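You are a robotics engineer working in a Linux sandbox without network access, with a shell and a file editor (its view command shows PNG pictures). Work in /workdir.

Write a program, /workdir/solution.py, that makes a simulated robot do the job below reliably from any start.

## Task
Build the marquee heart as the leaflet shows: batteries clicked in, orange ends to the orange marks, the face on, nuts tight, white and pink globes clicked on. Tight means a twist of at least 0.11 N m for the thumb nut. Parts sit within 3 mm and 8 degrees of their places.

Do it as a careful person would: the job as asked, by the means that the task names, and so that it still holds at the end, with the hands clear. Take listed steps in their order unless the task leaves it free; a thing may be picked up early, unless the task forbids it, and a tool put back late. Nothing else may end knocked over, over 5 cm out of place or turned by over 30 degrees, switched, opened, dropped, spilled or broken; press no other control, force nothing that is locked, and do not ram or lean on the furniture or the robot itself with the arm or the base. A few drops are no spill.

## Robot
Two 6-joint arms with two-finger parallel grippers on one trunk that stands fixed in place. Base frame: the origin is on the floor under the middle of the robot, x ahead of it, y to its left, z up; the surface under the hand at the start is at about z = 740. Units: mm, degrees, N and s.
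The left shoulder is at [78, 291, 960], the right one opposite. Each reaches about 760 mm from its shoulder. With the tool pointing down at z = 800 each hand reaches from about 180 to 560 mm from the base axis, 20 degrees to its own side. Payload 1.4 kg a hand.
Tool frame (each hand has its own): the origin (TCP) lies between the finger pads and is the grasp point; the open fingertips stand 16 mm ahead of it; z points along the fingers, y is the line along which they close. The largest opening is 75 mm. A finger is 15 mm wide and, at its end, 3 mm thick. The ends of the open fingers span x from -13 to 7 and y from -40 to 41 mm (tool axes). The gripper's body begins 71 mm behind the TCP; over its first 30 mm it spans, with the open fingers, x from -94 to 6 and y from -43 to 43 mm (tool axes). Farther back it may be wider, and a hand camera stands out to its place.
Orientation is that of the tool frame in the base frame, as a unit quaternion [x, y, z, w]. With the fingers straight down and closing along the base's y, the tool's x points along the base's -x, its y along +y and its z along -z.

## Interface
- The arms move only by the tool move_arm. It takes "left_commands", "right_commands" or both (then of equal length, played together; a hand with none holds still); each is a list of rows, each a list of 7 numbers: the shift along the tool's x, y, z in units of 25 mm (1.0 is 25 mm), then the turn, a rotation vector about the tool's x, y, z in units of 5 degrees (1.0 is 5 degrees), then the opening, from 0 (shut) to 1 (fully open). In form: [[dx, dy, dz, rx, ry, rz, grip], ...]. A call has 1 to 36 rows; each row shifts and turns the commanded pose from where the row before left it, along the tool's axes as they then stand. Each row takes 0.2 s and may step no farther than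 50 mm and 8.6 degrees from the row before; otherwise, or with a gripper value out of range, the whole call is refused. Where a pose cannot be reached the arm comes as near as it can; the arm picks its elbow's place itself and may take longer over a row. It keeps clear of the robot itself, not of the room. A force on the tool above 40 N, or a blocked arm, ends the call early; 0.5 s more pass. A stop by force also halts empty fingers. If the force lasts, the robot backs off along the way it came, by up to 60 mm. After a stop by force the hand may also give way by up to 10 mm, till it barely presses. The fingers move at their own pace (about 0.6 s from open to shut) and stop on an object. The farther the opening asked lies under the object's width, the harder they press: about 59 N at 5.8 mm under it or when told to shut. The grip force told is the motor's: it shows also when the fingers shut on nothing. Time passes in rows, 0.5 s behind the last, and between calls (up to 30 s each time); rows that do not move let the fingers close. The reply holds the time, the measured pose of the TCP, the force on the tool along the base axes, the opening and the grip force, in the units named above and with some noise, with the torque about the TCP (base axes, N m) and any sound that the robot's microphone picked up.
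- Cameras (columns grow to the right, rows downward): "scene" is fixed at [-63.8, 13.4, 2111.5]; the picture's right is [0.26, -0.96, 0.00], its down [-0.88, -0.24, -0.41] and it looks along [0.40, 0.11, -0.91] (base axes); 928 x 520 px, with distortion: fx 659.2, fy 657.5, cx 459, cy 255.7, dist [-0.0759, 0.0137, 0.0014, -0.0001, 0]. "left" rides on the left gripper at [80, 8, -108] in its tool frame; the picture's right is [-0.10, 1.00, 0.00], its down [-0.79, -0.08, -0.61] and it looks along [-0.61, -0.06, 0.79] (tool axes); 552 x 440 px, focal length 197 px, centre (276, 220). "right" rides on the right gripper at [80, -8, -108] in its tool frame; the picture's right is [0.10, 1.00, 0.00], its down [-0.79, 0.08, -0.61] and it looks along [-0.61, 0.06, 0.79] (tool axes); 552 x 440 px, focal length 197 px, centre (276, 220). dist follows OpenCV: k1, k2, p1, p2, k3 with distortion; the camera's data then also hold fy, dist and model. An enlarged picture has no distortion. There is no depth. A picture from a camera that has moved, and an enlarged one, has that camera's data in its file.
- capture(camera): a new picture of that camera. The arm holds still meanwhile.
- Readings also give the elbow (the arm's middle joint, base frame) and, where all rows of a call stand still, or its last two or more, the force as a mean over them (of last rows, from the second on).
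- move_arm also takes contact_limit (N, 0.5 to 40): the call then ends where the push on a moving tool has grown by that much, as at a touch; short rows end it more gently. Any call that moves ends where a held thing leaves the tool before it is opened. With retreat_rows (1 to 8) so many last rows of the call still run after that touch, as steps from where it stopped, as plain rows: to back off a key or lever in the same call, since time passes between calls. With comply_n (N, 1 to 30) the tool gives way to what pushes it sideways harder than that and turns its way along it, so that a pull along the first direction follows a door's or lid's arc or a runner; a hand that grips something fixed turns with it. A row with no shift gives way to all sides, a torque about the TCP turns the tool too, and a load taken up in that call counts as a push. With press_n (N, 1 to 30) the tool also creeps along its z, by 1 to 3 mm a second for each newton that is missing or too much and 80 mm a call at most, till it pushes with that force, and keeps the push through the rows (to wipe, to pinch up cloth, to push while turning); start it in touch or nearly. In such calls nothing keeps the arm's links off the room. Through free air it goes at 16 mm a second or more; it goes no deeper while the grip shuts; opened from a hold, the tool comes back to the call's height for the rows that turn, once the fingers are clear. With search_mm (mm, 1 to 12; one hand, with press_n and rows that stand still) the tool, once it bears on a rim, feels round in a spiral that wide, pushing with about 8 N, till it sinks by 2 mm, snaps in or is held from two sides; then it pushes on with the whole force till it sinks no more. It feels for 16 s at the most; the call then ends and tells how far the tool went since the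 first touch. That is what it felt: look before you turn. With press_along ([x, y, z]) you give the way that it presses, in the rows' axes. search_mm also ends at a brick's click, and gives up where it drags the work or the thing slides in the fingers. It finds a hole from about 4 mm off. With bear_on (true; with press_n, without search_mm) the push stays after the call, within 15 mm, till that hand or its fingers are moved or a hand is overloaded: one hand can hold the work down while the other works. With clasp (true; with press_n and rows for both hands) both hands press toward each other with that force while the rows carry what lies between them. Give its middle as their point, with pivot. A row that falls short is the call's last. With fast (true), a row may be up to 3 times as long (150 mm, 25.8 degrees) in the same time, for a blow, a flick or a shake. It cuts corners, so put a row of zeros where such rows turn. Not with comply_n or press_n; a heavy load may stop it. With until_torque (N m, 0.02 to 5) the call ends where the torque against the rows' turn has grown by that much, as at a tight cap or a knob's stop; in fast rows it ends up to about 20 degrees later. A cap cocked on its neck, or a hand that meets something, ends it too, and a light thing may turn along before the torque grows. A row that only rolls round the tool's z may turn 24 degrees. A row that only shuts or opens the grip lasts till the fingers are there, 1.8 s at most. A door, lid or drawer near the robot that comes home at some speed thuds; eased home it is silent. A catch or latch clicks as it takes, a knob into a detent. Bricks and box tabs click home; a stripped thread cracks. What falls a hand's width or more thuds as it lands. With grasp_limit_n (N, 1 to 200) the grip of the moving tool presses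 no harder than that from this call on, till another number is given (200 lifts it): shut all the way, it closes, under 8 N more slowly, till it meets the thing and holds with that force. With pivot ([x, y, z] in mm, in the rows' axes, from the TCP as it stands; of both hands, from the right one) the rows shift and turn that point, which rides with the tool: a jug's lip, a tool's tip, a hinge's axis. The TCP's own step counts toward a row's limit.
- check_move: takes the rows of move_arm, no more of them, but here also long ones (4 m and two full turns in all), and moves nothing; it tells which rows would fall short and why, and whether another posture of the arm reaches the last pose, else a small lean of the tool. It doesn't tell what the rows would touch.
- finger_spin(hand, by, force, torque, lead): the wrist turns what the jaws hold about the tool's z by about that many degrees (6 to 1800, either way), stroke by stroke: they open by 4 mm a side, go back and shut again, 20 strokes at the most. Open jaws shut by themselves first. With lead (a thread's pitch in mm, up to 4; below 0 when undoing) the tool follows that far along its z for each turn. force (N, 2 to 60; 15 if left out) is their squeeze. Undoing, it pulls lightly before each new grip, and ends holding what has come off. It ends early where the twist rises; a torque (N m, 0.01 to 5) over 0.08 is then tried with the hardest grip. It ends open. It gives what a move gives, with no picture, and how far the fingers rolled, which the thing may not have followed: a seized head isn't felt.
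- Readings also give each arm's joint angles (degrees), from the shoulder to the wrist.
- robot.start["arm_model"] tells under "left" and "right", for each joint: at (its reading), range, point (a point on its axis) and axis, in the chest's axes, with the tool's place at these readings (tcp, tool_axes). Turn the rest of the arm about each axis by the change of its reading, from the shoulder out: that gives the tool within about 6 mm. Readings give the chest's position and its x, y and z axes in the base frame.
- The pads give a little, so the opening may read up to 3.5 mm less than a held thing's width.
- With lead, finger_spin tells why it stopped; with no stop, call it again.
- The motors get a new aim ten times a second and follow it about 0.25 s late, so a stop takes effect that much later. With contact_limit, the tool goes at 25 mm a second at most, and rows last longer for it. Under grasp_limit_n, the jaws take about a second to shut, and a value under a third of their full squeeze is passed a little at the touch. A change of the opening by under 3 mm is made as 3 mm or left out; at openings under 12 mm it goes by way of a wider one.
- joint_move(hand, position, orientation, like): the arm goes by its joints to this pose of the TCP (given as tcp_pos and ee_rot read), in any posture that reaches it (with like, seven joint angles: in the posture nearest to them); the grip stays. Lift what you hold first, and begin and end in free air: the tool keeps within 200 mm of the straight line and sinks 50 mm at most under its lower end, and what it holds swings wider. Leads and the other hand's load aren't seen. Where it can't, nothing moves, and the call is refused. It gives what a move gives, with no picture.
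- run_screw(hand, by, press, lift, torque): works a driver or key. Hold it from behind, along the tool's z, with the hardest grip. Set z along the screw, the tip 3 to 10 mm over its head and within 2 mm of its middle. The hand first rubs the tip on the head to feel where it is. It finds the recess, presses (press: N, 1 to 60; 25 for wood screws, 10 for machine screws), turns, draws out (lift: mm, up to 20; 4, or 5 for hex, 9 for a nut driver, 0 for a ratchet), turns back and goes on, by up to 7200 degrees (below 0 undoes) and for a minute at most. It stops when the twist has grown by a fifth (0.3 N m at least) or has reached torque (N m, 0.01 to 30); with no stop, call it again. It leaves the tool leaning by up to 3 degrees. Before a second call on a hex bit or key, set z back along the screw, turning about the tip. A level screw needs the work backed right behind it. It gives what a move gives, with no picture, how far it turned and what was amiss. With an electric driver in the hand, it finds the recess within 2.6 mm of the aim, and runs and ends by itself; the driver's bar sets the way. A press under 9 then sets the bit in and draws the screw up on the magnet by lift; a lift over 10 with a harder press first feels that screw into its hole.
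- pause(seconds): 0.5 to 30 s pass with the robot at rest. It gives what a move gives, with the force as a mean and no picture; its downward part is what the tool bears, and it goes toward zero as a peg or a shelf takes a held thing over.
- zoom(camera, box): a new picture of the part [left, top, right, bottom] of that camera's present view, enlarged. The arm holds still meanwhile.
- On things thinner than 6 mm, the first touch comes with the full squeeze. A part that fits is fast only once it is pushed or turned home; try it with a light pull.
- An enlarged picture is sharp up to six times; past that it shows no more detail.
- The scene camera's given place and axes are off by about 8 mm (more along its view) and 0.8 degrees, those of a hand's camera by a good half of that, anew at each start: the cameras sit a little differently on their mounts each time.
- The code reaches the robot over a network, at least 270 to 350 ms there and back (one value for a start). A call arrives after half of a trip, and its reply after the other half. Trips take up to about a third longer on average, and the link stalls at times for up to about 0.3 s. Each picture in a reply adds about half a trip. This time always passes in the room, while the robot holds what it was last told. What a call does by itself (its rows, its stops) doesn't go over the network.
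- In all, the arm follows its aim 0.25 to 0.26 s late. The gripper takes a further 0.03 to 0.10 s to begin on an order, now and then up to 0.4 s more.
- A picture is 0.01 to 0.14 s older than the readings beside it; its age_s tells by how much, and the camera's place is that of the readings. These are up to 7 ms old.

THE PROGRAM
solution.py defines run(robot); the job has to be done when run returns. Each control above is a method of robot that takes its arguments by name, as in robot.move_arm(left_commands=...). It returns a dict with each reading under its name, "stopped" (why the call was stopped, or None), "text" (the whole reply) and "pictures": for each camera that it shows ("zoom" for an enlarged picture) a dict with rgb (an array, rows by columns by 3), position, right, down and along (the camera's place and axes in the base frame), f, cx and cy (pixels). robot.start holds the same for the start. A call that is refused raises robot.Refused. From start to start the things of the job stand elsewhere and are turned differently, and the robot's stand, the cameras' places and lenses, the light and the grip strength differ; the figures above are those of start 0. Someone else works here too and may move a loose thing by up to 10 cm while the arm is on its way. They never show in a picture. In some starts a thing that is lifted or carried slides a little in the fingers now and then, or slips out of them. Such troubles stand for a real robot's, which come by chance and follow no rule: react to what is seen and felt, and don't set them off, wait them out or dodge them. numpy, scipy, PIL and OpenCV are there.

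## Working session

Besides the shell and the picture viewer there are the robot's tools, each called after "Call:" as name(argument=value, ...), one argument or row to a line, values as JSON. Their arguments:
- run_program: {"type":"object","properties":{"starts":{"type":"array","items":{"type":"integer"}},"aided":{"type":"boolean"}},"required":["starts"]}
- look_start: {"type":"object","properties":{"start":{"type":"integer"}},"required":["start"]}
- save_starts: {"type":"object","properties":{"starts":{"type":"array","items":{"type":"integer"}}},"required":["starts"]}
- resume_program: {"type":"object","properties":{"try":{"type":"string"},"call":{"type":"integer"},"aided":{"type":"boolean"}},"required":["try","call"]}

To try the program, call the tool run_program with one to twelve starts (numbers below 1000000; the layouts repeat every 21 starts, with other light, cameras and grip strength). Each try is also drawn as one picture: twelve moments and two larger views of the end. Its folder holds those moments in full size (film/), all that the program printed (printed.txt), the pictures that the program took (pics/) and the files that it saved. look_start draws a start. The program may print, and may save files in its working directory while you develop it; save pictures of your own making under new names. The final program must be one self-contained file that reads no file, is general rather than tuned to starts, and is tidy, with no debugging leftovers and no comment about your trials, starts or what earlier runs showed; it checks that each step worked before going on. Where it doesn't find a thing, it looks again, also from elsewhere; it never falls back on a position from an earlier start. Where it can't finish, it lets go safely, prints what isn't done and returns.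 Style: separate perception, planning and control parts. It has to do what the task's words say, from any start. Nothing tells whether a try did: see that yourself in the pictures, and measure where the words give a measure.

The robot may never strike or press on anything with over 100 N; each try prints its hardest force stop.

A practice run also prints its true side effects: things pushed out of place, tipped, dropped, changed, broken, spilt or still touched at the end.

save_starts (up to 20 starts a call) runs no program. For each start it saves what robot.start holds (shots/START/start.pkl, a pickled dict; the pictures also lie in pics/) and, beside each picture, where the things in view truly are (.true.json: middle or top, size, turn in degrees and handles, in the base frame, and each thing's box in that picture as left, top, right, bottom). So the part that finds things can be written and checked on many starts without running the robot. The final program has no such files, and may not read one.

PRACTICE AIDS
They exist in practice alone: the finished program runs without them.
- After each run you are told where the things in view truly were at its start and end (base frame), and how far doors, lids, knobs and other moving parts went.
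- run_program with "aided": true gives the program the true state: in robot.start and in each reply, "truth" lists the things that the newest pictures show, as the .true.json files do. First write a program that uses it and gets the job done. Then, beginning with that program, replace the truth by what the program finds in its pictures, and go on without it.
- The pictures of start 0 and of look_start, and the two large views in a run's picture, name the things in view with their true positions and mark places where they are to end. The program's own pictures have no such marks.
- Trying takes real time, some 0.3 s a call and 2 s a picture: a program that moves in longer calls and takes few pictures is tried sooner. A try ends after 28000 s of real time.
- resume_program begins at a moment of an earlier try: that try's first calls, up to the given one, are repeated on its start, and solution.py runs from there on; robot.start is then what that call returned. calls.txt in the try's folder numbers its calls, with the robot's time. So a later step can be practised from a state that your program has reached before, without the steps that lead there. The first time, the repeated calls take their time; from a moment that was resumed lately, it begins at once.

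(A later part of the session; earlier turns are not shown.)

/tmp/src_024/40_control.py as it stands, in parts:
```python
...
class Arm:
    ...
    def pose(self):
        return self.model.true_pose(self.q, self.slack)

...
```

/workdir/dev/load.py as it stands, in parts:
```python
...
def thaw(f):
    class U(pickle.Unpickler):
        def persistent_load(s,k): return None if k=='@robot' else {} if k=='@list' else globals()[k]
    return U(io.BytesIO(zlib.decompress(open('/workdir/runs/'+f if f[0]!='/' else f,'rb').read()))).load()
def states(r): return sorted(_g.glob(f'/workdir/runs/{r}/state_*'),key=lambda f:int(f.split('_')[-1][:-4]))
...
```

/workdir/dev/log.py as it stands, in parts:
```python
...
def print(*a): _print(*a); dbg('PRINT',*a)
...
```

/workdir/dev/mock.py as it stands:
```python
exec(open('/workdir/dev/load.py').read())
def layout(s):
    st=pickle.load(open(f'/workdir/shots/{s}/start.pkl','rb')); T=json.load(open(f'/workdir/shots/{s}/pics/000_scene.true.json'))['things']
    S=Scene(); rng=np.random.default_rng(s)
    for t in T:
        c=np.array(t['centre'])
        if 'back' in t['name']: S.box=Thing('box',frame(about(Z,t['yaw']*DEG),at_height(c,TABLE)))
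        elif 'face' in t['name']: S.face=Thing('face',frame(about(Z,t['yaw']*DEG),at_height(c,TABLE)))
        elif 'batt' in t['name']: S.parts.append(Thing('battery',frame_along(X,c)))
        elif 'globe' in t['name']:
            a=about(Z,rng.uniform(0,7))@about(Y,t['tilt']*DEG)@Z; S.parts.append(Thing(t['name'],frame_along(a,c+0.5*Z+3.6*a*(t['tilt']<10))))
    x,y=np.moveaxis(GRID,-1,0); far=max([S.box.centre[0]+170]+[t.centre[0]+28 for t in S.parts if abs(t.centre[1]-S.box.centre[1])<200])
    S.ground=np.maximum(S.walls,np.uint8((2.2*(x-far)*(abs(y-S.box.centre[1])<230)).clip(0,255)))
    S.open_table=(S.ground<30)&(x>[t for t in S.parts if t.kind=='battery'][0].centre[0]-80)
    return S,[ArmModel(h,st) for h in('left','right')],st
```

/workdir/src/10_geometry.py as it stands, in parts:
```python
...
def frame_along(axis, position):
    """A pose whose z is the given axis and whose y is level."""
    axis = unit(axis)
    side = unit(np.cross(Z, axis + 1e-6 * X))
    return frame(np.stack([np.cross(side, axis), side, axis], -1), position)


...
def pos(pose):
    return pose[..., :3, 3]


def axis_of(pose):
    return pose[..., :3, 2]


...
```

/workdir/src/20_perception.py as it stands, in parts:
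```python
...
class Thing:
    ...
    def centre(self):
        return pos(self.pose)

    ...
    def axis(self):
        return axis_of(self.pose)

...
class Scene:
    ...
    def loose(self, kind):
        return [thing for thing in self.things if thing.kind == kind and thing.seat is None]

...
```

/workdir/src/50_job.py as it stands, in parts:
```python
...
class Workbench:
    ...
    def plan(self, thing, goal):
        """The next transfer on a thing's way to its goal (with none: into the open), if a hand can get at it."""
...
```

```bash
cd /workdir && sed -n 1,345p src/20_perception.py
```

```text
# ======================================================================================
# Perception
# ======================================================================================

PICTURE = np.array([552, 440])

# Weights of red, green and blue in which a thing is brighter than what lies round it.
REDNESS, WARMTH, LIGHT = np.array([1.0, -1.0, 0.0]), np.array([1.0, 0.0, -1.0]), np.array([0.2, 0.4, 0.4])
PINKNESS, BRASS = np.array([0.5, -1.4, 0.9]), np.array([0.1, 1.1, -1.2])
WHITE_ON_RED, WHITE_ON_WOOD = np.array([-0.5, 1.0, 0.0]), np.array([-0.7, 0.0, 1.0])


def grey_of(rgb, tint=np.ones(3), tolerance=0.4):
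    """The colour that the grey table has in a picture, given a rough idea of it."""
    colours = np.asarray(rgb, float)[::6, ::6].reshape(-1, 3)
    evened = colours * tint.mean() / tint
    grey = colours[(evened.min(1) > 80) & (np.ptp(evened, axis=1) < tolerance * evened.max(1))]
    return np.median(grey, 0) if len(grey) > 300 else 160 * tint / tint.mean()


class View:
    """A hand camera's picture, with the state of the arm that took it."""

    def __init__(self, picture, tint, model, q, slack, opening):
        self.model, self.q, self.slack, self.opening = model, q, slack, opening
        self.f, self.centre = picture["f"], np.array([picture["cx"], picture["cy"]]) - 0.5
        self.rgb = np.asarray(picture["rgb"], np.uint8)
        self.grey = grey_of(self.rgb, tint, 0.15)
        self.smooth = cv2.GaussianBlur(self.rgb, (0, 0), 0.8)
        self.place()

    def place(self):
        """Works out where the picture was taken and what the hand hides, by the arm's model as it stands."""
        self.tool = self.model.true_pose(self.q, self.slack)
        self.camera = self.tool @ self.model.mount
        self.eye = pos(self.camera)
        self.open = cv2.rectangle(np.ones(PICTURE[::-1], np.uint8), (0, 0), PICTURE - 1, 0, 5)
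        self.hide(carry(self.tool, part) for part in hand_solids(self.opening))

    def bring_in_line(self, point, eye, other):
        """Shifts the camera so that its line of sight to a point meets that from an eye to another point."""
        across = unit(np.cross(point - self.eye, other - eye))
        self.camera = shifted(self.tool @ self.model.mount, across * (across @ (other - point)))
        self.eye = pos(self.camera)

    def hide(self, solids):
        for hull in map(self.hull, solids):
            cv2.polylines(cv2.fillConvexPoly(self.open, hull, 0), [hull], True, 0, 3 + round(self.f / 70))

    def depth(self, points):
        return np.maximum((points - self.eye) @ axis_of(self.camera), 1)

    def project(self, points):
        seen = (points - self.eye) @ rot(self.camera)
        return seen[..., :2] / np.maximum(seen[..., 2:], 1) * self.f + self.centre

    def rays(self, pixels):
        return at_height((pixels - self.centre) / self.f, 1) @ rot(self.camera).T

    def on_level(self, pixels, z):
        rays = self.rays(pixels)
        return self.eye + rays * ((z - self.eye[2]) / np.minimum(rays[..., 2], -1e-3))[..., None]

    def colours(self, pixels):
        """The colours at a grid of pixels, with the table's grey as 1."""
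        rgb = cv2.remap(self.smooth, pixels.astype(np.float32), None, cv2.INTER_LINEAR,
                        borderMode=cv2.BORDER_REPLICATE)
        return rgb / self.grey.astype(np.float32)

    def hull(self, corners):
        return cv2.convexHull(np.round(np.clip(self.project(corners), -2e4, 2e4)).astype(np.int32))

    def shows(self, points):
        """Which of these points are in the picture and not behind the hand."""
        return lookup(self.open, self.project(points)) > 0

    def cover(self, solids):
        """For each pixel, the depth of the nearest of these solids; 0 on the hand and the border."""
        depths = self.open * np.int16(9999)
        for depth, i in sorted(((self.depth(solid.mean(0)), i) for i, solid in enumerate(solids)), reverse=True):
            cv2.fillConvexPoly(depths, self.hull(solids[i]), int(depth))
        return depths * self.open


def lookup(image, pixels):
    pixels = np.round(np.clip(pixels, 0, PICTURE - 1)).astype(int)
    return image[pixels[..., 1], pixels[..., 0]]


@dataclass
class Shape:
    """What a thing looks like: convex solids and upright walls, each with its colour weights."""
    solids: list  # (corners, weights or None if its outline isn't used)
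    walls: list = field(default_factory=list)  # (points, normals, z if seen, z if turned away, weights)
    slabs: list = field(default_factory=list)  # solids that hide nothing
    rings: list = field(default_factory=list)  # circles on the end faces: (radius, z, weights)
    bands: list = field(default_factory=list)  # circles round its side: (radius, z, weights of what lies above)
    any_contrast: bool = False  # whether other changes of colour count as edges, too
    mirrors: bool = False  # whether its side, seen nearly along the axis, looks like what lies behind it

    def edges(self, view, pose, others):
        """Points on the outlines in view, with their normals in the picture and their colour weights."""
        solids = [carry(pose, corners) for corners, _ in self.solids]
        parts, eye = [], carry(inverse(pose), view.eye)
        for corners, (_, weights) in zip(solids, self.solids):
            if weights is not None and not (self.mirrors and abs(unit(eye)[2]) > np.cos(17 * DEG)):
                parts.append((*silhouette(view, corners), weights, -14))
        for radius, z, weights in self.rings:
            if unit(eye - z * Z)[2] * np.sign(z) > 0.3:
                parts.append((*silhouette(view, carry(pose, lathe((radius, z), count=40))), weights, 14))
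        for radius, z, weights in self.bands:
            points = carry(pose, lathe((radius, z), count=60)[circle(60) @ unit(eye[:2]) > 0.5])
            downhill = view.project(points) - view.project(points + axis_of(pose))
            parts.append((points, downhill[:, ::-1] * (-1, 1), weights, 24))
        for points, normals, z_seen, z_away, weights in self.walls:
            points = at_height(points, np.where(np.sum((eye[:2] - points) * normals, 1) > 0, z_seen, z_away))
            ahead = points + at_height(normals[:, ::-1] * (1, -1), 0)
            points, ahead = carry(pose, points), carry(pose, ahead)
            parts.append((points, view.project(ahead) - view.project(points), weights, 14))
        counts = [len(part[0]) for part in parts]
        points, tangents = (np.concatenate([part[i] for part in parts]) for i in (0, 1))
        weights, nearer = (np.repeat([part[i] for part in parts], counts, 0) for i in (2, 3))
        normals = unit(tangents[:, ::-1] * (1, -1))
        cover = view.cover([*solids, *others])
        clear = lookup(cover, view.project(points) + 3 * normals) > np.maximum(view.depth(points) - nearer, 0)
        return points[clear], normals[clear], weights[clear]


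def silhouette(view, corners):
    """Points round a convex solid's outline, with its tangents in the picture."""
    pixels = np.clip(view.project(corners), -2e4, 2e4)
    order = cv2.convexHull(pixels.astype(np.float32), returnPoints=False)[:, 0]
    order = np.r_[order, order[0]]
    sides = np.diff(pixels[order], axis=0)
    gone = np.r_[0, np.cumsum(length(sides))]
    marks = np.linspace(0, gone[-1], int(np.clip(gone[-1] / 4, 6, 100)), endpoint=False)
    points = np.stack([np.interp(marks, gone, corners[order, i]) for i in range(3)], 1)
    return points, sides[np.clip(np.searchsorted(gone, marks) - 1, 0, None)]


def find_edges(view, points, normals, weights, reach, any_contrast):
    """How many pixels out along each normal the picture's edge lies, and its contrast."""
    steps = np.maximum(reach * view.f / view.depth(points), 3.0) / 14
    offsets = steps[:, None] * np.arange(-18, 19)
    colours = view.colours(view.project(points)[:, None] + offsets[..., None] * normals[:, None])
    gap = int(np.clip(round(1.2 / np.median(steps)), 1, 3))
    change = ndimage.gaussian_filter1d(np.roll(colours, gap, 1) - np.roll(colours, -gap, 1), gap / 3, axis=1)
    fall = np.sum(change * weights[:, None], -1)
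    if any_contrast:
        fall = np.maximum(fall, 0.4 * length(change))
    best = 5 + np.argmax((fall * np.exp(-(np.arange(-18, 19) / 18) ** 2))[:, 5:-5], 1)
    before, peak, after = (fall[np.arange(len(best)), best + i] for i in (-1, 0, 1))
    fine = np.clip((after - before) / np.maximum(2 * (2 * peak - before - after), 1e-6), -1, 1)
    return (best - 18 + fine) * steps, peak


@dataclass
class Sighting:
    """A pose fitted to pictures, of which view is the last."""
    view: View
    camera: np.ndarray  # where the camera was taken to be
    pose: np.ndarray
    weight: np.ndarray  # inverse covariance of a twist of the pose, from the pictures alone
    count: int  # edge points that should show
    share: float  # of those, how many do

    @property
    def merit(self):
        return self.count * (self.share - 0.5)


def edge_misses(view, shape, pose, others, reach):
    """For each point of the outline: its offset, the trust in it, pixels per mm, and its slopes."""
    points, normals, weights = shape.edges(view, pose, others)
    if len(points) < 3:
        return np.zeros((0, 10))
    offsets, contrast = find_edges(view, points, normals, weights, reach, shape.any_contrast)
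    scale = view.f / view.depth(points)
    lean = np.sum(normals * (view.project(points) - view.centre), 1) / view.f
    push = np.c_[normals, -lean] @ rot(view.camera).T * scale[:, None]
    trust = np.clip((contrast - 0.015) / 0.04, 0, 1)
    return np.c_[offsets, trust, scale, push, np.cross(points - pos(pose), push), np.ones(len(push))]


def fit(views, shape, guess, spread, others=(), reaches=(4, 2, 1)):
    """Fits a shape's edges to pictures. spread is how far off the guess may be, as a twist.

    Edges are sought within each of the reaches (mm) in turn. A seventh unknown takes up blur.
    """
    prior = np.diag(1 / np.r_[spread, 0.25] ** 2)
    pose = guess
    for reach in reaches:
        misses = np.concatenate([edge_misses(view, shape, pose, others, reach) for view in views])
        if len(misses) < 8:
            return Sighting(views[-1], views[-1].camera, guess, np.zeros((6, 6)), len(misses), 0.0)
        (offsets, trust, scale), slopes, step = misses[:, :3].T, misses[:, 3:], np.zeros(7)
        for tolerance in np.geomspace(reach, reach / 4, 5):
            tolerance = np.maximum(tolerance * scale, 1.0)
            belief = trust / (1 + ((offsets - slopes @ step) / tolerance) ** 2) ** 2 / tolerance ** 2
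            weight = slopes.T @ (belief[:, None] * slopes)
            pull = prior @ np.r_[twist_between(pose, guess), 0]
            step = np.linalg.solve(weight + prior, slopes.T @ (belief * offsets) + pull)
        pose = nudged(pose, step[:6])
    share = np.mean(trust * (np.abs(offsets - slopes @ step) < np.maximum(0.45 * scale, 1.2)))
    weight = weight[:6, :6] - np.outer(weight[:6, 6], weight[6, :6]) / (weight[6, 6] + prior[6, 6])
    return Sighting(views[-1], views[-1].camera, pose, weight, len(misses), share)


def inset(corners, by):
    """A polygon with its sides moved inward."""
    sides = unit(np.roll(corners, -1, 0) - corners)[:, ::-1] * (1, -1)
    before = np.roll(sides, 1, 0)
    return corners - by * (sides + before) / (1 + np.sum(sides * before, 1))[:, None]


def rim_solids(wall, low, high):
    ring = np.stack([OUTLINE, inset(OUTLINE, wall)], 1)
    pieces = np.concatenate([ring, np.roll(ring, -1, 0)], 1)
    return [(prism(piece, low, high), None) for piece in pieces]


def hole_walls(centres, radius, z_seen, z_away, weights):
    return [(centre + radius * circle(16), -circle(16), z_seen, z_away, weights) for centre in centres]


def make_shapes():
    outer, outward = along_polygon(OUTLINE, 4)
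    inner, inward = along_polygon(inset(OUTLINE, BOX_WALL)[::-1], 4)
    cone = ((POST_RADIUS, POST_SHOULDER), (POST_TIP_RADIUS, POST_TOP))
    posts = [(lathe((POST_RADIUS, BOX_FLOOR), *cone, centre=post), WHITE_ON_WOOD) for post in POSTS]
    post_tops = [(lathe(*cone, centre=post), WHITE_ON_RED) for post in POSTS]
    post_tops += rim_solids(FACE_WALL, BOX_HEIGHT, BOX_HEIGHT + FACE_HEIGHT)
    leds = [lathe((LED_RADIUS, POST_TOP), (LED_RADIUS, LED_TOP), centre=post) for post in POSTS]
    studs = [lathe((STUD_RADIUS, DECK), (STUD_RADIUS, STUD_TOP), centre=stud) for stud in STUDS]
    spacers = [lathe((6, BOX_FLOOR), (6, BOX_HEIGHT), centre=stud) for stud in STUDS]
    holders = [block((side * HOLDER_GAP, side * HOLDER_END), (y - 10.5, y + 10.5), (BOX_FLOOR, HOLDER_TOP))
               for _, y in HOLDERS for side in (-1, 1)]
    beds = [block((-HOLDER_END, HOLDER_END), (y - 10.5, y + 10.5), (BOX_FLOOR, HOLDER_FLOOR)) for _, y in HOLDERS]
    halves = [OUTLINE[side * OUTLINE[:, 0] >= 0] for side in (-1, 1)]
    ball = lathe(*(BALL * circle(40)[np.arange(-10, 11)]), count=40)
    neck = lathe((NECK_RADIUS, -NECK_END), (NECK_RADIUS, -9))
    return {
        "box": Shape(rim_solids(BOX_WALL, 0, BOX_HEIGHT) + posts
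                     + [(solid, None) for solid in leds + studs + spacers + holders],
                     [(outer, outward, BOX_HEIGHT, BOX_HEIGHT, WARMTH + 0.15 * LIGHT),
                      (inner, inward, BOX_HEIGHT, BOX_HEIGHT, 0.5 * WARMTH + 0.5 * LIGHT)],
                     beds + [prism(half, 0, BOX_FLOOR) for half in halves]),
        "face": Shape(rim_solids(FACE_WALL, 0, FACE_HEIGHT),
                      [(outer, outward, 0, FACE_HEIGHT, REDNESS)]
                      + hole_walls(POSTS, POST_HOLE, 0, FACE_PLATE, REDNESS)
                      + hole_walls(STUDS, STUD_HOLE, 0, FACE_PLATE, REDNESS),
                      [prism(half, 0, FACE_PLATE) for half in halves]),
        "heart": Shape(post_tops, [(outer, outward, BOX_HEIGHT, BOX_HEIGHT + FACE_HEIGHT, REDNESS)]),
        "post tops": Shape(post_tops),
        "white globe": Shape([(ball, LIGHT), (neck, LIGHT)], any_contrast=True),
        "pink globe": Shape([(ball, PINKNESS), (neck, PINKNESS)], any_contrast=True),
        "nut": Shape([(lathe((NUT_RADIUS, -NUT_HALF), (NUT_RADIUS, NUT_HALF), count=40), BRASS),
                      (lathe((HUB_RADIUS, -HUB_END), (HUB_RADIUS, -NUT_HALF)), BRASS)],
                     rings=[(NUT_RADIUS, NUT_HALF, BRASS), (NUT_BORE, NUT_HALF, -BRASS), (NUT_RADIUS, -NUT_HALF, BRASS),
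                            (HUB_RADIUS, -HUB_END, BRASS), (NUT_BORE + COUNTERSINK, -HUB_END, -BRASS),
                            (NUT_BORE, COUNTERSINK - HUB_END, -BRASS)], any_contrast=True, mirrors=True),
        "battery": Shape([(lathe((CELL_RADIUS, -CELL_HALF), (CELL_RADIUS, CELL_BAND)), -WARMTH),
                          (lathe((CELL_RADIUS, CELL_BAND), (CELL_RADIUS, CELL_HALF)), REDNESS)],
                         bands=[(CELL_RADIUS, CELL_BAND, WARMTH)], any_contrast=True),
    }


SHAPES = make_shapes()


def spread_of(across, up, tilt, yaw):
    """How far off a pose may be, from mm and degrees."""
    return np.array([across, across, up, tilt * DEG, tilt * DEG, yaw * DEG])


def from_above(view, points):
    """The picture's colours at a grid of points, and which of the points are in view."""
    return view.colours(view.project(points)), view.shows(points)


def find_heart(view, kind, centre, radius):
    """The best match of the box, the face or the two together, within a radius of a point."""
    cell = 3.0
    ticks = np.arange(-radius - 150, radius + 150, cell)
    grid = np.stack(np.meshgrid(ticks, ticks), -1) + centre[:2]
    colours, seen = from_above(view, at_height(grid, TABLE + {"face": 10, "box": 16, "heart": 34}[kind]))
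    red, green, blue = np.moveaxis(colours, -1, 0)
    alike = (blue < 0.8 * red) & (green > 0.72 * red) if kind == "box" else green + blue < 0.95 * red
    evidence = (seen * (2.0 * alike - 1)).astype(np.float32)
    matches = []
    for yaw in np.arange(0, 360, 8) * DEG:
        inside = np.zeros((101, 101), np.float32)
        cv2.fillPoly(inside, [np.round(OUTLINE @ about(Z, yaw)[:2, :2].T / cell + 50).astype(np.int32)], 1)
        template = 3 * inside - 2 * cv2.dilate(inside, np.ones((9, 9)))
        _, score, _, corner = cv2.minMaxLoc(cv2.matchTemplate(evidence, template, cv2.TM_CCORR))
        matches.append((score, yaw, tuple(grid[corner[1] + 50, corner[0] + 50])))
    sightings = [fit([view], SHAPES[kind], frame(about(Z, yaw), at_height(place, TABLE)),
                     spread_of(20, 20, 4, 10), reaches=(16, 12, 8, 5, 3, 2, 1))
                 for _, yaw, place in sorted(matches)[-5:]]
    return max(sightings, key=lambda sighting: sighting.merit)


def locate_heart(views, kind):
    """The pose of the box, the face or the two together, from the picture that shows it best (or None)."""
    sightings = [find_heart(view, kind, view.on_level(PICTURE * (0.5, 0.35), TABLE), 200) for view in views]
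    best = max(sightings, key=lambda sighting: sighting.merit)
    return best.pose if best.merit > 30 else None


def flat_on_table(pose):
    return frame(about(Z, yaw_of(pose)), at_height(pos(pose), TABLE))


def calibrate(models, landmarks):
    """Fits the arms' errors to lists of sightings, each list of one thing that lay flat on the table.

    Returns the poses of those things.
    """
    size = len(ArmModel.SPREAD)
    floor = np.diag(spread_of(0.3, 0.3, 0.1, 0.1) ** 2)
    groups = []
    for model in models:
        seen = [(i, s) for i, sightings in enumerate(landmarks) for s in sightings if s.view.model is model]
        columns = [(i, s.view.q, s.view.slack, s.camera, s.pose,
                    np.linalg.inv(np.linalg.cholesky(np.linalg.inv(s.weight) + floor))) for i, s in seen]
        groups.append([np.array(column) for column in zip(*columns)])

    def adopt(values):
        for i, model in enumerate(models):
            model.errors = values[i * size:(i + 1) * size] * model.SPREAD
        places = values[len(models) * size:].reshape(-1, 3)
        return frame(about(Z, places[:, 2] * DEG), at_height(places, TABLE))

    def misses(values):
        poses = adopt(values)
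        parts = [values[:len(models) * size]]
        for model, (index, q, slack, camera, pose, scale) in zip(models, groups):
            expected = camera @ inverse(model.true_pose(q, slack) @ model.mount) @ poses[index]
            miss = (scale @ twist_between(pose, expected)[..., None])[..., 0]
            parts.append((miss / (1 + (length(miss)[:, None] / 5) ** 2) ** 0.25).ravel())
        return np.concatenate(parts)

    first = [model.errors / model.SPREAD for model in models]
    first += [np.r_[pos(seen[-1].pose)[:2], yaw_of(seen[-1].pose) / DEG] for seen in landmarks]
    return adopt(least_squares(misses, np.concatenate(first), max_nfev=25, ftol=1e-4).x)
```

```bash
cd /workdir && sed -n 346,680p src/20_perception.py
```

```text
@dataclass(eq=False)
class Thing:
    kind: str
    pose: np.ndarray
    quality: float = 0.0  # how well it was seen
    views: dict = field(default_factory=dict)  # close looks at it as it now lies, with where each showed it
    seat: np.ndarray = None  # its pose in the frame of the box, once it is built in
    tries: int = 0  # how often it has been chosen
    rests: tuple = ()  # the poses in which it was lately put down

    @property
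    def centre(self):
        return pos(self.pose)

    @property
    def axis(self):
        return axis_of(self.pose)

    @property
    def solids(self):
        return [carry(self.pose, corners) for corners, _ in SHAPES[self.kind].solids]

    @property
    def bulk(self):
        return self.solids + [carry(self.pose, corners) for corners in SHAPES[self.kind].slabs]


def looks_like(kind, colours):
    """Which colours are those of this kind of thing (of a battery: its blue part)."""
    red, green, blue = np.moveaxis(colours, -1, 0)
    if kind == "white globe":
        return (green > 0.7) & (red < 1.22 * green) & (blue > 0.8 * green) & (blue < 1.12 * red)
    if kind == "pink globe":
        return (red > 1.25 * green) & (blue > 1.1 * green) & (blue > 0.5 * red) & (red > 0.45)
    if kind == "nut":
        return (green - blue > 0.33 * red) & (green > 0.6 * red) & (red > 0.2)
    if kind == "orange":
        return (green < 0.66 * red) & (green > 0.42 * red) & (blue < 0.62 * green) & (red > 0.6)
    return (blue > 1.4 * red) & (blue > 0.3)


def roundness(view, light, grid, cell):
    """For each point of a grid, how much of a ball's outline shows round it."""
    slope = np.stack(np.gradient(light)[::-1], -1)
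    slope = (slope / np.maximum(length(slope), 0.03)[..., None]).astype(np.float32)
    lean = (grid - view.eye)[..., :2] / (view.eye - grid)[..., 2:]
    cells = np.stack(np.indices(light.shape)[::-1], -1)
    total = 0
    for way in circle(20):
        stretched = way + lean * (lean @ way / (1 + np.hypot(1, length(lean))))[..., None]
        there = cv2.remap(slope, (cells + stretched * BALL / cell).astype(np.float32), None, cv2.INTER_NEAREST)
        total = total + (there @ way) ** 4 / 20
    return cv2.GaussianBlur(total, (0, 0), 0.7) - 0.1


def spots(view, kind, centre, radius):
    """Points near centre where the picture has a patch of that kind's colour and size."""
    cell = 1.5
    ticks = np.arange(-radius - 24, radius + 24, cell)
    grid = at_height(np.stack(np.meshgrid(ticks, ticks), -1) + centre[:2], centre[2])
    colours, seen = from_above(view, grid)
    score = cv2.GaussianBlur(np.float32(looks_like(kind, colours) & seen), (0, 0), 6 / cell)
    if kind == "white globe":
        score = (score > 0.75) * roundness(view, colours @ LIGHT, grid, cell)
    peaks = (score == ndimage.maximum_filter(score, 13)) & (score > 0.33) & (length(grid - centre) < radius)
    labels, count = ndimage.label(ndimage.binary_dilation(peaks, iterations=2))
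    return [grid[labels == i].mean(0) for i in range(1, count + 1)]


def likely_poses(view, kind, spot):
    """The ways in which a thing that shows at this spot may be lying."""
    around = at_height(circle(12), 0)
    if kind == "nut":
        return [frame_along(axis, spot + shift * axis) for axis in (Z, -Z, *around) for shift in (0, 3.5)]
    if kind == "battery":
        orange = looks_like("orange", view.colours(view.project(
            spot + np.arange(12, 42, 2)[:, None, None] * at_height(circle(72), 0))))
        axis = at_height(circle(72), 0)[np.argmax(ndimage.uniform_filter1d(orange.mean(0), 5, mode="wrap"))]
        return [frame_along(axis, spot + shift * axis) for shift in (0, 4, 8, 12, 16)]
    axes = [Z, *(around + 0.15 * Z), *(around[::2] - 0.7 * Z), *(around[1::2] + Z)]
    return [frame_along(axis, spot) for axis in axes]


def has_colour(view, thing):
    middle = thing.centre - (thing.kind == "battery") * 8 * thing.axis
    ring = view.project(middle) + circle(16) * 5.5 * view.f / view.depth(middle)
    return looks_like(thing.kind, view.colours(ring[None])).mean() > 0.45


def fit_leaning(views, shape, spot, others):
    """The best fit of a part that leans on something at a spot."""
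    axes = np.r_[at_height(circle(8), 1), at_height(circle(8), -1)]
    return max((fit(views, shape, frame_along(axis, spot), spread_of(4, 5, 15, 20), others, (4, 2, 2, 1))
                for axis in axes), key=lambda sighting: sighting.merit)


def fit_held(view, kind, hold, slack):
    """How a thing sits in the fingers: within slack (mm) of a given hold, unless it has clearly slid."""
    shape = SHAPES[kind]
    stayed = fit([view], shape, view.tool @ hold, slack * spread_of(1, 1, 1.5, 1.5), reaches=(slack + 1, 1.5, 1))
    if stayed.share > 0.85:
        return stayed
    slides = [np.r_[0.82 * shift, -hold[1, 3], 0.57 * shift, 0, tilt * DEG, 0]
              for shift, tilt in product(np.arange(-7.5, 8, 2.5), (-36, -18, 0, 18, 36))]
    slid = max((fit([view], shape, view.tool @ nudged(hold, slide), spread_of(1.5, 1.5, 6, 6), reaches=(2, 1.5, 1))
                for slide in slides), key=lambda sighting: sighting.merit)
    return slid if slid.share > max(stayed.share + 0.14, 0.6) else stayed


def marked_end(views, box, holder):
    """The direction along the box's x in which a battery holder has its orange mark."""
    ends = [carry(box, at_height(holder + np.c_[np.full(9, side * (HOLDER_END - 2)), -6:6:9j], HOLDER_TOP))
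            for side in (-1, 1)]
    looks = [from_above(view, np.array(ends)) for view in views]
    redness = sum((colours @ REDNESS).sum(1) for colours, seen in looks if seen.all())
    return X if redness[1] > redness[0] else -X


def sharpness(view, points):
    """How well a picture shows these points: from near, from above and enlarged."""
    sight = view.eye - points
    return view.shows(points) * 60 * view.f ** 0.3 * sight[..., 2] ** 2 / length(sight) ** 3


def mosaic(views, height):
    """The colours of the map's cells at a height over the table, each from the pictures that show it best."""
    grid = at_height(GRID[::2, ::2] + 0.5, TABLE + height)
    total, weights = 0, 1e-30
    for view in views:
        weight = sharpness(view, grid)[..., None] ** 10
        total, weights = total + weight * view.colours(view.project(grid)), weights + weight
    return cv2.resize(np.float32(total / weights), GRID_SHAPE[::-1])


def patches(mask, width, area):
    """The outlines of a mask's patches that are at least so wide and so large."""
    solid = cv2.morphologyEx(np.uint8(mask), cv2.MORPH_OPEN, np.ones((width, width)))
    outlines = cv2.findContours(solid, cv2.RETR_EXTERNAL, cv2.CHAIN_APPROX_SIMPLE)[0]
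    return [outline for outline in outlines if cv2.contourArea(outline) >= area]


def filled(outline):
    return cv2.fillPoly(np.zeros(GRID_SHAPE, np.uint8), [np.int32(np.round(outline))], 1) > 0


def rectangle_round(outline):
    return filled(cv2.boxPoints(cv2.minAreaRect(outline)))


def distance_from(mask):
    return cv2.distanceTransform(np.uint8(~mask), cv2.DIST_L2, 5)


def footprint(heart):
    return filled((carry(heart.pose, at_height(OUTLINE, 0))[:, :2] - GRID_ORIGIN)[:, ::-1])


class Scene:
    """What is known of the table and of the things on it."""

    def __init__(self):
        x, y = np.moveaxis(GRID, -1, 0)
        self.walls = np.uint8(np.select([y < -590, in_trunk(GRID)], [WALL, 235]))
        self.ground = np.maximum(self.walls, np.uint8(np.clip(2 * (x - 600), 40, WALL)))
        self.level = np.zeros(GRID_SHAPE, np.uint8)  # the height of what things lie on
        self.open_table = np.ones(GRID_SHAPE, bool)
        self.front = 0  # x of the table's edge
        self.box = self.face = None
        self.parts = []

    @property
    def things(self):
        return [thing for thing in (self.box, self.face, *self.parts) if thing]

    @property
    def box_looks(self):
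        return "box" if self.face.seat is None else "heart"

    def loose(self, kind):
        return [thing for thing in self.things if thing.kind == kind and thing.seat is None]

    def move_box(self, pose):
        """Notes where the box now stands, with all that is built into it."""
        propped_up = angle_between(axis_of(pose), Z) > 1.2 * DEG and pose[2, 3] > TABLE + 1.5
        self.box.pose = pose if propped_up else flat_on_table(pose)
        for thing in self.things:
            if thing.seat is not None:
                thing.pose = self.box.pose @ thing.seat

    def solids_near(self, point, radius, but=()):
        return [solid for thing in self.things if thing not in but
                for solid in thing.solids if length(solid[0] - point) < radius]

    def map_table(self, views):
        """Finds the table's edge, the boards with their pegs, and the leaflet and the cartons behind."""
        colours = mosaic(views, BOARD_HEIGHT + 2)
        red, green, blue = np.moveaxis(colours, -1, 0)
        x, y = np.moveaxis(GRID, -1, 0)
        grey = (np.abs(red - blue) < 0.16 * green) & (green > 0.65)
        self.front = GRID_ORIGIN[0] + np.argmax(grey.mean(1) > 0.55)
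        table = x >= self.front
        spare = table & (distance_from(footprint(self.box) | footprint(self.face)) > 14)

        tall = (x > 880) | ((x > 720) & (y > 470))
        pictures = patches(spare & (x > 580) & (green < 0.8 * red) & (blue > 0.9 * green), 9, 2500)
        if pictures:
            tall |= distance_from(rectangle_round(np.concatenate(pictures))) < 30
        boards = np.zeros(GRID_SHAPE, bool)
        brown = (blue < np.where(green < 0.78, 0.88, 0.75) * red) & (blue < green)
        brown |= distance_from(looks_like("battery", colours)) < 6
        for outline in patches(spare & ~tall & brown, 27, 3000):
            patch = filled(outline)
            if x[patch].min() > 650:
                tall |= patch
            else:
                rectangle = rectangle_round(outline)
                boards |= rectangle if patch.sum() > 0.7 * rectangle.sum() else patch
        wood = np.median(green[boards]) if boards.any() else 1
        pegs = boards & (green > 1.45 * wood) & (blue < 0.85 * green) & (blue > 0.55 * green)

        self.level = np.uint8(BOARD_HEIGHT * boards)
        heights = self.level + PEG_HEIGHT * pegs + 2.2 * np.cumsum(tall, 0)
        self.ground = np.maximum(self.walls, np.uint8(heights.clip(max=WALL)))
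        self.open_table = table & (self.ground < 30) & (x < 830)

    def support(self, point):
        """The z of what a thing at this point lies on."""
        for heart, height in ((self.face, FACE_PLATE), (self.box, BOX_FLOOR)):
            if cv2.pointPolygonTest(np.float32(OUTLINE), carry(inverse(heart.pose), point)[:2].tolist(), False) > 0:
                return heart.centre[2] + height
        return TABLE + on_map(self.level, point)

    def lift_of(self, thing):
        return min(solid[:, 2].min() for solid in thing.solids) - self.support(thing.centre)

    def likelihood(self, thing, expected):
        """Up to 1, by how well a thing could rest in its pose, and whether that is the expected one."""
        toppling = "globe" in thing.kind and 8 * DEG < angle_between(thing.axis, Z) < 48 * DEG
        surprising = expected and angle_between(thing.axis, expected.axis) > 15 * DEG
        resting = np.interp(abs(self.lift_of(thing)), (3, 7), (1, 0.75))
        return resting * (0.3 if toppling else 1) * (0.9 if surprising else 1)

    def identify(self, views, kind, spot, expected=None):
        """The thing of that kind at a spot, if the pictures bear it out."""
        shape, others = SHAPES[kind], self.solids_near(spot, 70, but=[expected])
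        if "globe" in kind:
            ball = Shape(shape.solids[:1], any_contrast=shape.any_contrast)
            ball = fit(views, ball, frame(position=spot), spread_of(5, 6, 1, 1), others, (5, 3, 2))
            if ball.share < 0.35:
                return None
            spot = pos(ball.pose)

        def refined(guesses, reaches):
            tilts = [15 if "globe" in kind and guess[2, 2] < 0.99 else 0.7 for guess in guesses]
            tries = [fit(views, shape, guess, spread_of(4, 5, tilt, 20), others, reaches)
                     for guess, tilt in zip(guesses, tilts)]
            return sorted(tries, key=lambda seen: seen.merit * self.likelihood(Thing(kind, seen.pose), expected))

        guesses = [seen.pose for seen in refined(likely_poses(views[-1], kind, spot), (4, 2))[-4:]]
        if expected:
            guesses += [frame(rot(expected.pose), spot + shift) for shift in (ORIGIN, *at_height(3 * circle(6), 0))]
        best = refined(guesses, (2, 1))[-1]
        if kind == "nut" and best.share < 0.8:
            leaning = fit_leaning(views, shape, pos(best.pose), others)
            best = leaning if leaning.share > max(best.share + 0.12, 0.7) else best
        thing = Thing(kind, best.pose, best.share)
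        unmistakable = kind == "nut" and best.share > 0.85  # brass takes on the colour of what it mirrors
        if best.share < 0.5 or best.count < 15 or not (unmistakable or has_colour(views[-1], thing)):
            return None
        sight = views[-1].eye - thing.centre
        thing.pose = shifted(thing.pose, sight / sight[2] * max(-1.5 - self.lift_of(thing), 0))
        return thing

    def recheck(self, view, thing):
        """Revises a part's pose by a close picture. Returns whether it is still about where it was."""
        near = sorted(spots(view, thing.kind, thing.centre, 24), key=lambda spot: length(spot - thing.centre))
        for spot in near + [thing.centre]:
            seen = self.identify([view], thing.kind, spot, thing)
            if seen and not self.is_known(view, thing.kind, seen.centre, but=thing):
                earlier = [old for old, there in thing.views.items() if in_line(old, seen.centre, there, 6)
                           and angle_between(there - old.eye, seen.centre - view.eye) > 12 * DEG]
                if earlier:
                    old = max(earlier, key=lambda old: length(old.eye - view.eye))
                    old.bring_in_line(thing.views[old], view.eye, seen.centre)
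                    seen = self.identify([old, view], thing.kind, seen.centre, thing) or seen
                thing.pose = fit([view], SHAPES[thing.kind], seen.pose, spread_of(2, 0.3, 0.3, 1), reaches=(2, 1)).pose
                thing.quality, thing.views[view] = seen.quality, thing.centre
                return True
        return False

    def is_known(self, view, kind, point, also=(), but=None):
        return any(in_line(view, point, thing.centre) for thing in (*self.parts, *also)
                   if thing.kind == kind and thing is not but)

    def spot_things(self, views, kind, centre=None):
        """Things of a kind that show in the pictures (round a point, if one is given) and aren't known yet."""
        found = []
        for view in views:
            middle = view.on_level(PICTURE * (0.5, 0.35), TABLE) if centre is None else centre
            candidates = spots(view, kind, at_height(middle, TABLE + 14), 230)
            if self.face.seat is not None:
                candidates += spots(view, kind, self.box.centre + (DECK + 12) * Z, 120)
            for spot in candidates:
                rests = on_map(self.open_table, spot) and 0 < spot[2] - self.support(spot) < 25
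                among_posts = kind != "battery" and self.support(spot) == TABLE + BOX_FLOOR
                if not rests or among_posts or self.is_known(view, kind, spot, found):
                    continue
                helpers = sorted((other for other in views if other.shows(spot) and length(other.eye - view.eye) > 60),
                                 key=lambda other: sharpness(other, spot))[-2:]
                thing = self.identify([view], kind, spot)
                if thing and helpers:
                    thing = self.identify([*helpers, view], kind, thing.centre) or thing
                found += [thing] if thing and not self.is_known(view, kind, thing.centre, found) else []
        return found

    def take_stock(self, views, kind, centre=None, tries=0):
        """Adds the parts of a kind that the pictures show; of too many, the doubtful ones are left out.

        Returns whether all are now accounted for."""
        found = self.spot_things(views, kind, centre)
        for thing in found:
            thing.tries = tries
        ranked = sorted([part for part in self.parts if part.kind == kind] + found,
                        key=lambda part: (part.seat is None, -part.quality))
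        kept = [part for i, part in enumerate(ranked) if i < PARTS[kind] or part.quality > 0.72]
        self.parts = [part for part in self.parts if part.kind != kind] + kept
        return sum(part.seat is not None or part.quality > 0.68 for part in kept) >= PARTS[kind]


def in_line(view, a, b, within=17):
    """Whether two points show at nearly the same place."""
    return length(view.project(a) - view.project(b)) * view.depth(a) / view.f < within
```

```bash
cd /workdir && (OMP_NUM_THREADS=1 timeout 500 python dev/dry.py 2 18 2>&1 | tail -8 & OMP_NUM_THREADS=1 timeout 500 python dev/dry.py 10 3 2>&1 | tail -8; wait)
```

```text
10: The heart is built.
   calls 779 sim 1250s cpu 58s
3: The heart is built.
   calls 764 sim 1249s cpu 47s
2: The heart is built.
   calls 764 sim 1257s cpu 67s
18: The heart is built.
   calls 750 sim 1270s cpu 53s
```

```bash
cd /workdir && grep -n "FAILED" runs/024_start438/dbg.txt | head; grep -n "plan\|refresh" runs/024_start438/dbg.txt | tail -24 | cut -c1-200
```

```text
703:[1049] FAILED it can't be brought into a hold that suits its seat < fetch click_in persist do _do2 build run run <module> _run_code
826:[1234] FAILED it can't be brought into a hold that suits its seat < fetch click_in persist do _do2 build run run <module> _run_code
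1118:[1661] FAILED it can't be brought into a hold that suits its seat < fetch click_in persist do _do2 build run run <module> _run_code
1211:[1847] FAILED it can't be brought into a hold that suits its seat < fetch click_in persist do _do2 build run run <module> _run_code
1304:[2029] FAILED it can't be brought into a hold that suits its seat < fetch click_in persist do _do2 build run run <module> _run_code
1397:[2212] FAILED it can't be brought into a hold that suits its seat < fetch click_in persist do _do2 build run run <module> _run_code
1490:[2393] FAILED it can't be brought into a hold that suits its seat < fetch click_in persist do _do2 build run run <module> _run_code
1583:[2575] FAILED it can't be brought into a hold that suits its seat < fetch click_in persist do _do2 build run run <module> _run_code
1585:[2575] FAILED pink globe 6 didn't work in 6 attempts < persist do _do2 build run run <module> _run_code _run_module_as_main
1529:[2489] plan pink globe R pick [ 397.8 -329.3  760.5] ax [ 0.07  0.02 -1.  ] place [ 399.5 -328.9  761.1] ax [ 0.  0. -1.] rest az 0
1530:[2489] plan pink globe R pick [ 397.8 -329.3  760.5] ax [ 0.07  0.02 -1.  ] place [ 399.5 -328.9  761.1] ax [ 0.  0. -1.] rest az 0
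1531:[2491] refresh pink globe True [ 399.4 -328.5  752. ] ax [-0.49 -0.87 -0.04] q0.99 2 true [400.0, -325.0, 752.0] tilt 91 yaw -30.0
1537:[2504] refresh pink globe True [ 399.2 -327.2  752.3] ax [-0.49 -0.87 -0.04] q0.99 1 true [400.0, -324.0, 752.0] tilt 91 yaw -30.0
1538:[2504] plan pink globe R pick [ 398.4 -328.3  760.8] ax [ 0.03  0.03 -1.  ] place [ 399.5 -328.9  761.1] ax [ 0.  0. -1.] rest az 0
1539:[2504] plan pink globe R pick [ 398.4 -328.3  760.8] ax [ 0.03  0.03 -1.  ] place [ 399.5 -328.9  761.1] ax [ 0.  0. -1.] rest az 0
1540:[2506] refresh pink globe True [ 399.4 -327.1  752.3] ax [-0.49 -0.87 -0.05] q1.00 2 true [400.0, -324.0, 752.0] tilt 91 yaw -30.0
1546:[2518] refresh pink globe True [ 398.1 -328.2  751.7] ax [-0.5  -0.86 -0.05] q0.99 1 true [399.0, -325.0, 752.0] tilt 91 yaw -30.0
1547:[2518] plan pink globe R pick [ 397.1 -329.3  760.1] ax [ 0.06  0.03 -1.  ] place [ 399.5 -328.9  761.1] ax [ 0.  0. -1.] rest az 0
1548:[2518] plan pink globe R pick [ 397.1 -329.3  760.1] ax [ 0.06  0.03 -1.  ] place [ 399.5 -328.9  761.1] ax [ 0.  0. -1.] rest az 0
1549:[2520] refresh pink globe True [ 398.3 -328.1  752.1] ax [-0.5  -0.87 -0.04] q0.98 2 true [399.0, -325.0, 752.0] tilt 91 yaw -30.0
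1555:[2532] refresh pink globe True [ 398.7 -328.6  751.8] ax [-0.5  -0.87 -0.04] q0.99 1 true [400.0, -325.0, 752.0] tilt 91 yaw -30.0
1556:[2532] plan pink globe R pick [ 397.7 -329.6  760.3] ax [ 0.05  0.01 -1.  ] place [ 399.5 -328.9  761.1] ax [ 0.  0. -1.] rest az 0
1557:[2532] plan pink globe R pick [ 397.7 -329.6  760.3] ax [ 0.05  0.01 -1.  ] place [ 399.5 -328.9  761.1] ax [ 0.  0. -1.] rest az 0
1558:[2534] refresh pink globe True [ 398.9 -328.   751.9] ax [-0.5  -0.87 -0.05] q1.00 2 true [400.0, -325.0, 752.0] tilt 91 yaw -30.0
1564:[2546] refresh pink globe True [ 400.4 -329.   752.6] ax [-0.5  -0.87 -0.05] q0.98 1 true [402.0, -326.0, 752.0] tilt 91 yaw -30.0
1565:[2546] plan pink globe R pick [ 399.5 -330.2  761. ] ax [ 0.04  0.03 -1.  ] place [ 399.5 -328.9  761.1] ax [ 0.  0. -1.] rest az 0
1566:[2546] plan pink globe R pick [ 399.5 -330.2  761. ] ax [ 0.04  0.03 -1.  ] place [ 399.5 -328.9  761.1] ax [ 0.  0. -1.] rest az 0
1567:[2548] refresh pink globe True [ 400.7 -329.7  752.3] ax [-0.5  -0.87 -0.05] q0.98 2 true [402.0, -326.0, 752.0] tilt 91 yaw -30.0
1573:[2560] refresh pink globe True [ 400.  -328.6  752. ] ax [-0.5  -0.87 -0.04] q0.99 1 true [401.0, -325.0, 752.0] tilt 91 yaw -30.0
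1574:[2560] plan pink globe R pick [ 399.2 -329.7  760.5] ax [ 0.04  0.03 -1.  ] place [ 399.5 -328.9  761.1] ax [ 0.  0. -1.] rest az 0
1575:[2560] plan pink globe R pick [ 399.2 -329.7  760.5] ax [ 0.04  0.03 -1.  ] place [ 399.5 -328.9  761.1] ax [ 0.  0. -1.] rest az 0
1576:[2562] refresh pink globe True [ 400.6 -328.3  752. ] ax [-0.49 -0.87 -0.05] q1.00 2 true [401.0, -325.0, 752.0] tilt 91 yaw -30.0
1582:[2575] refresh pink globe True [ 401.7 -330.3  752.5] ax [-0.5  -0.86 -0.04] q0.99 1 true [403.0, -327.0, 752.0] tilt 91 yaw -30.0
```

```bash
cd /workdir && cat > /tmp/t15.py <<'P'
exec(open('/workdir/dev/load.py').read())
for r in sys.argv[1:]:
    st=states(r); j=thaw(st[-1]); S=j.scene
    step=[s for s in j.steps if not s.done][0]
    g=S.loose(step.kind)[0]
    print(r,step.name,g.centre.round(),g.axis.round(2))
    for c,a in (((400,-328,752),(-.5,-.87,-.04)),((400,-328,752),(-.5,-.87,-.09)),(g.centre,g.axis)):
        g.pose=frame_along(np.array(a),c); g.rests=()
        out=[]
        for k in range(6):
            t=j.plan(g,S.box.pose@step.seat)
            if not t: out.append(None); break
            out.append(('LR'[t.arm],pos(t.target).round().tolist(),round(float(t.target[2,2]),1)))
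            if t.last: break
            ax=axis_of(t.target); g.rests=(*g.rests[-2:],t.target)
            g.pose=frame_along(ax if ax[2]>.9 else ax-.05*Z,pos(t.target))
        print('  ',out)
P
timeout 500 python /tmp/t15.py 024_start438 024_start421 024_start433
```

```text
024_start438 pink globe 6 [ 402. -354.  752.] [-0.5  -0.86 -0.06]
   [('R', [332.0, 192.0, 760.0], 1.0), ('L', [380.0, 118.0, 790.0], 1.0)]
   [('R', [332.0, 192.0, 760.0], 1.0), ('L', [380.0, 118.0, 790.0], 1.0)]
   [('R', [332.0, 192.0, 760.0], 1.0), ('L', [380.0, 118.0, 790.0], 1.0)]
024_start421 pink globe 5 [ 372. -377.  752.] [-0.5  -0.87 -0.04]
   [('R', [400.0, -376.0, 753.0], 0.0), ('R', [412.0, -68.0, 760.0], 1.0), ('L', [290.0, 134.0, 790.0], 1.0)]
   [('R', [400.0, -376.0, 753.0], 0.0), ('R', [412.0, -68.0, 760.0], 1.0), ('L', [290.0, 134.0, 790.0], 1.0)]
   [('R', [412.0, -68.0, 760.0], 1.0), ('L', [290.0, 134.0, 790.0], 1.0)]
024_start433 pink globe 6 [ 398. -328.  752.] [ 0.01  1.   -0.04]
   [('R', [432.0, -4.0, 768.0], 1.0), ('L', [362.0, 237.0, 790.0], 1.0)]
   [('R', [432.0, -4.0, 768.0], 1.0), ('L', [362.0, 237.0, 790.0], 1.0)]
   [('R', [432.0, -4.0, 768.0], 1.0), ('L', [362.0, 237.0, 790.0], 1.0)]
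```

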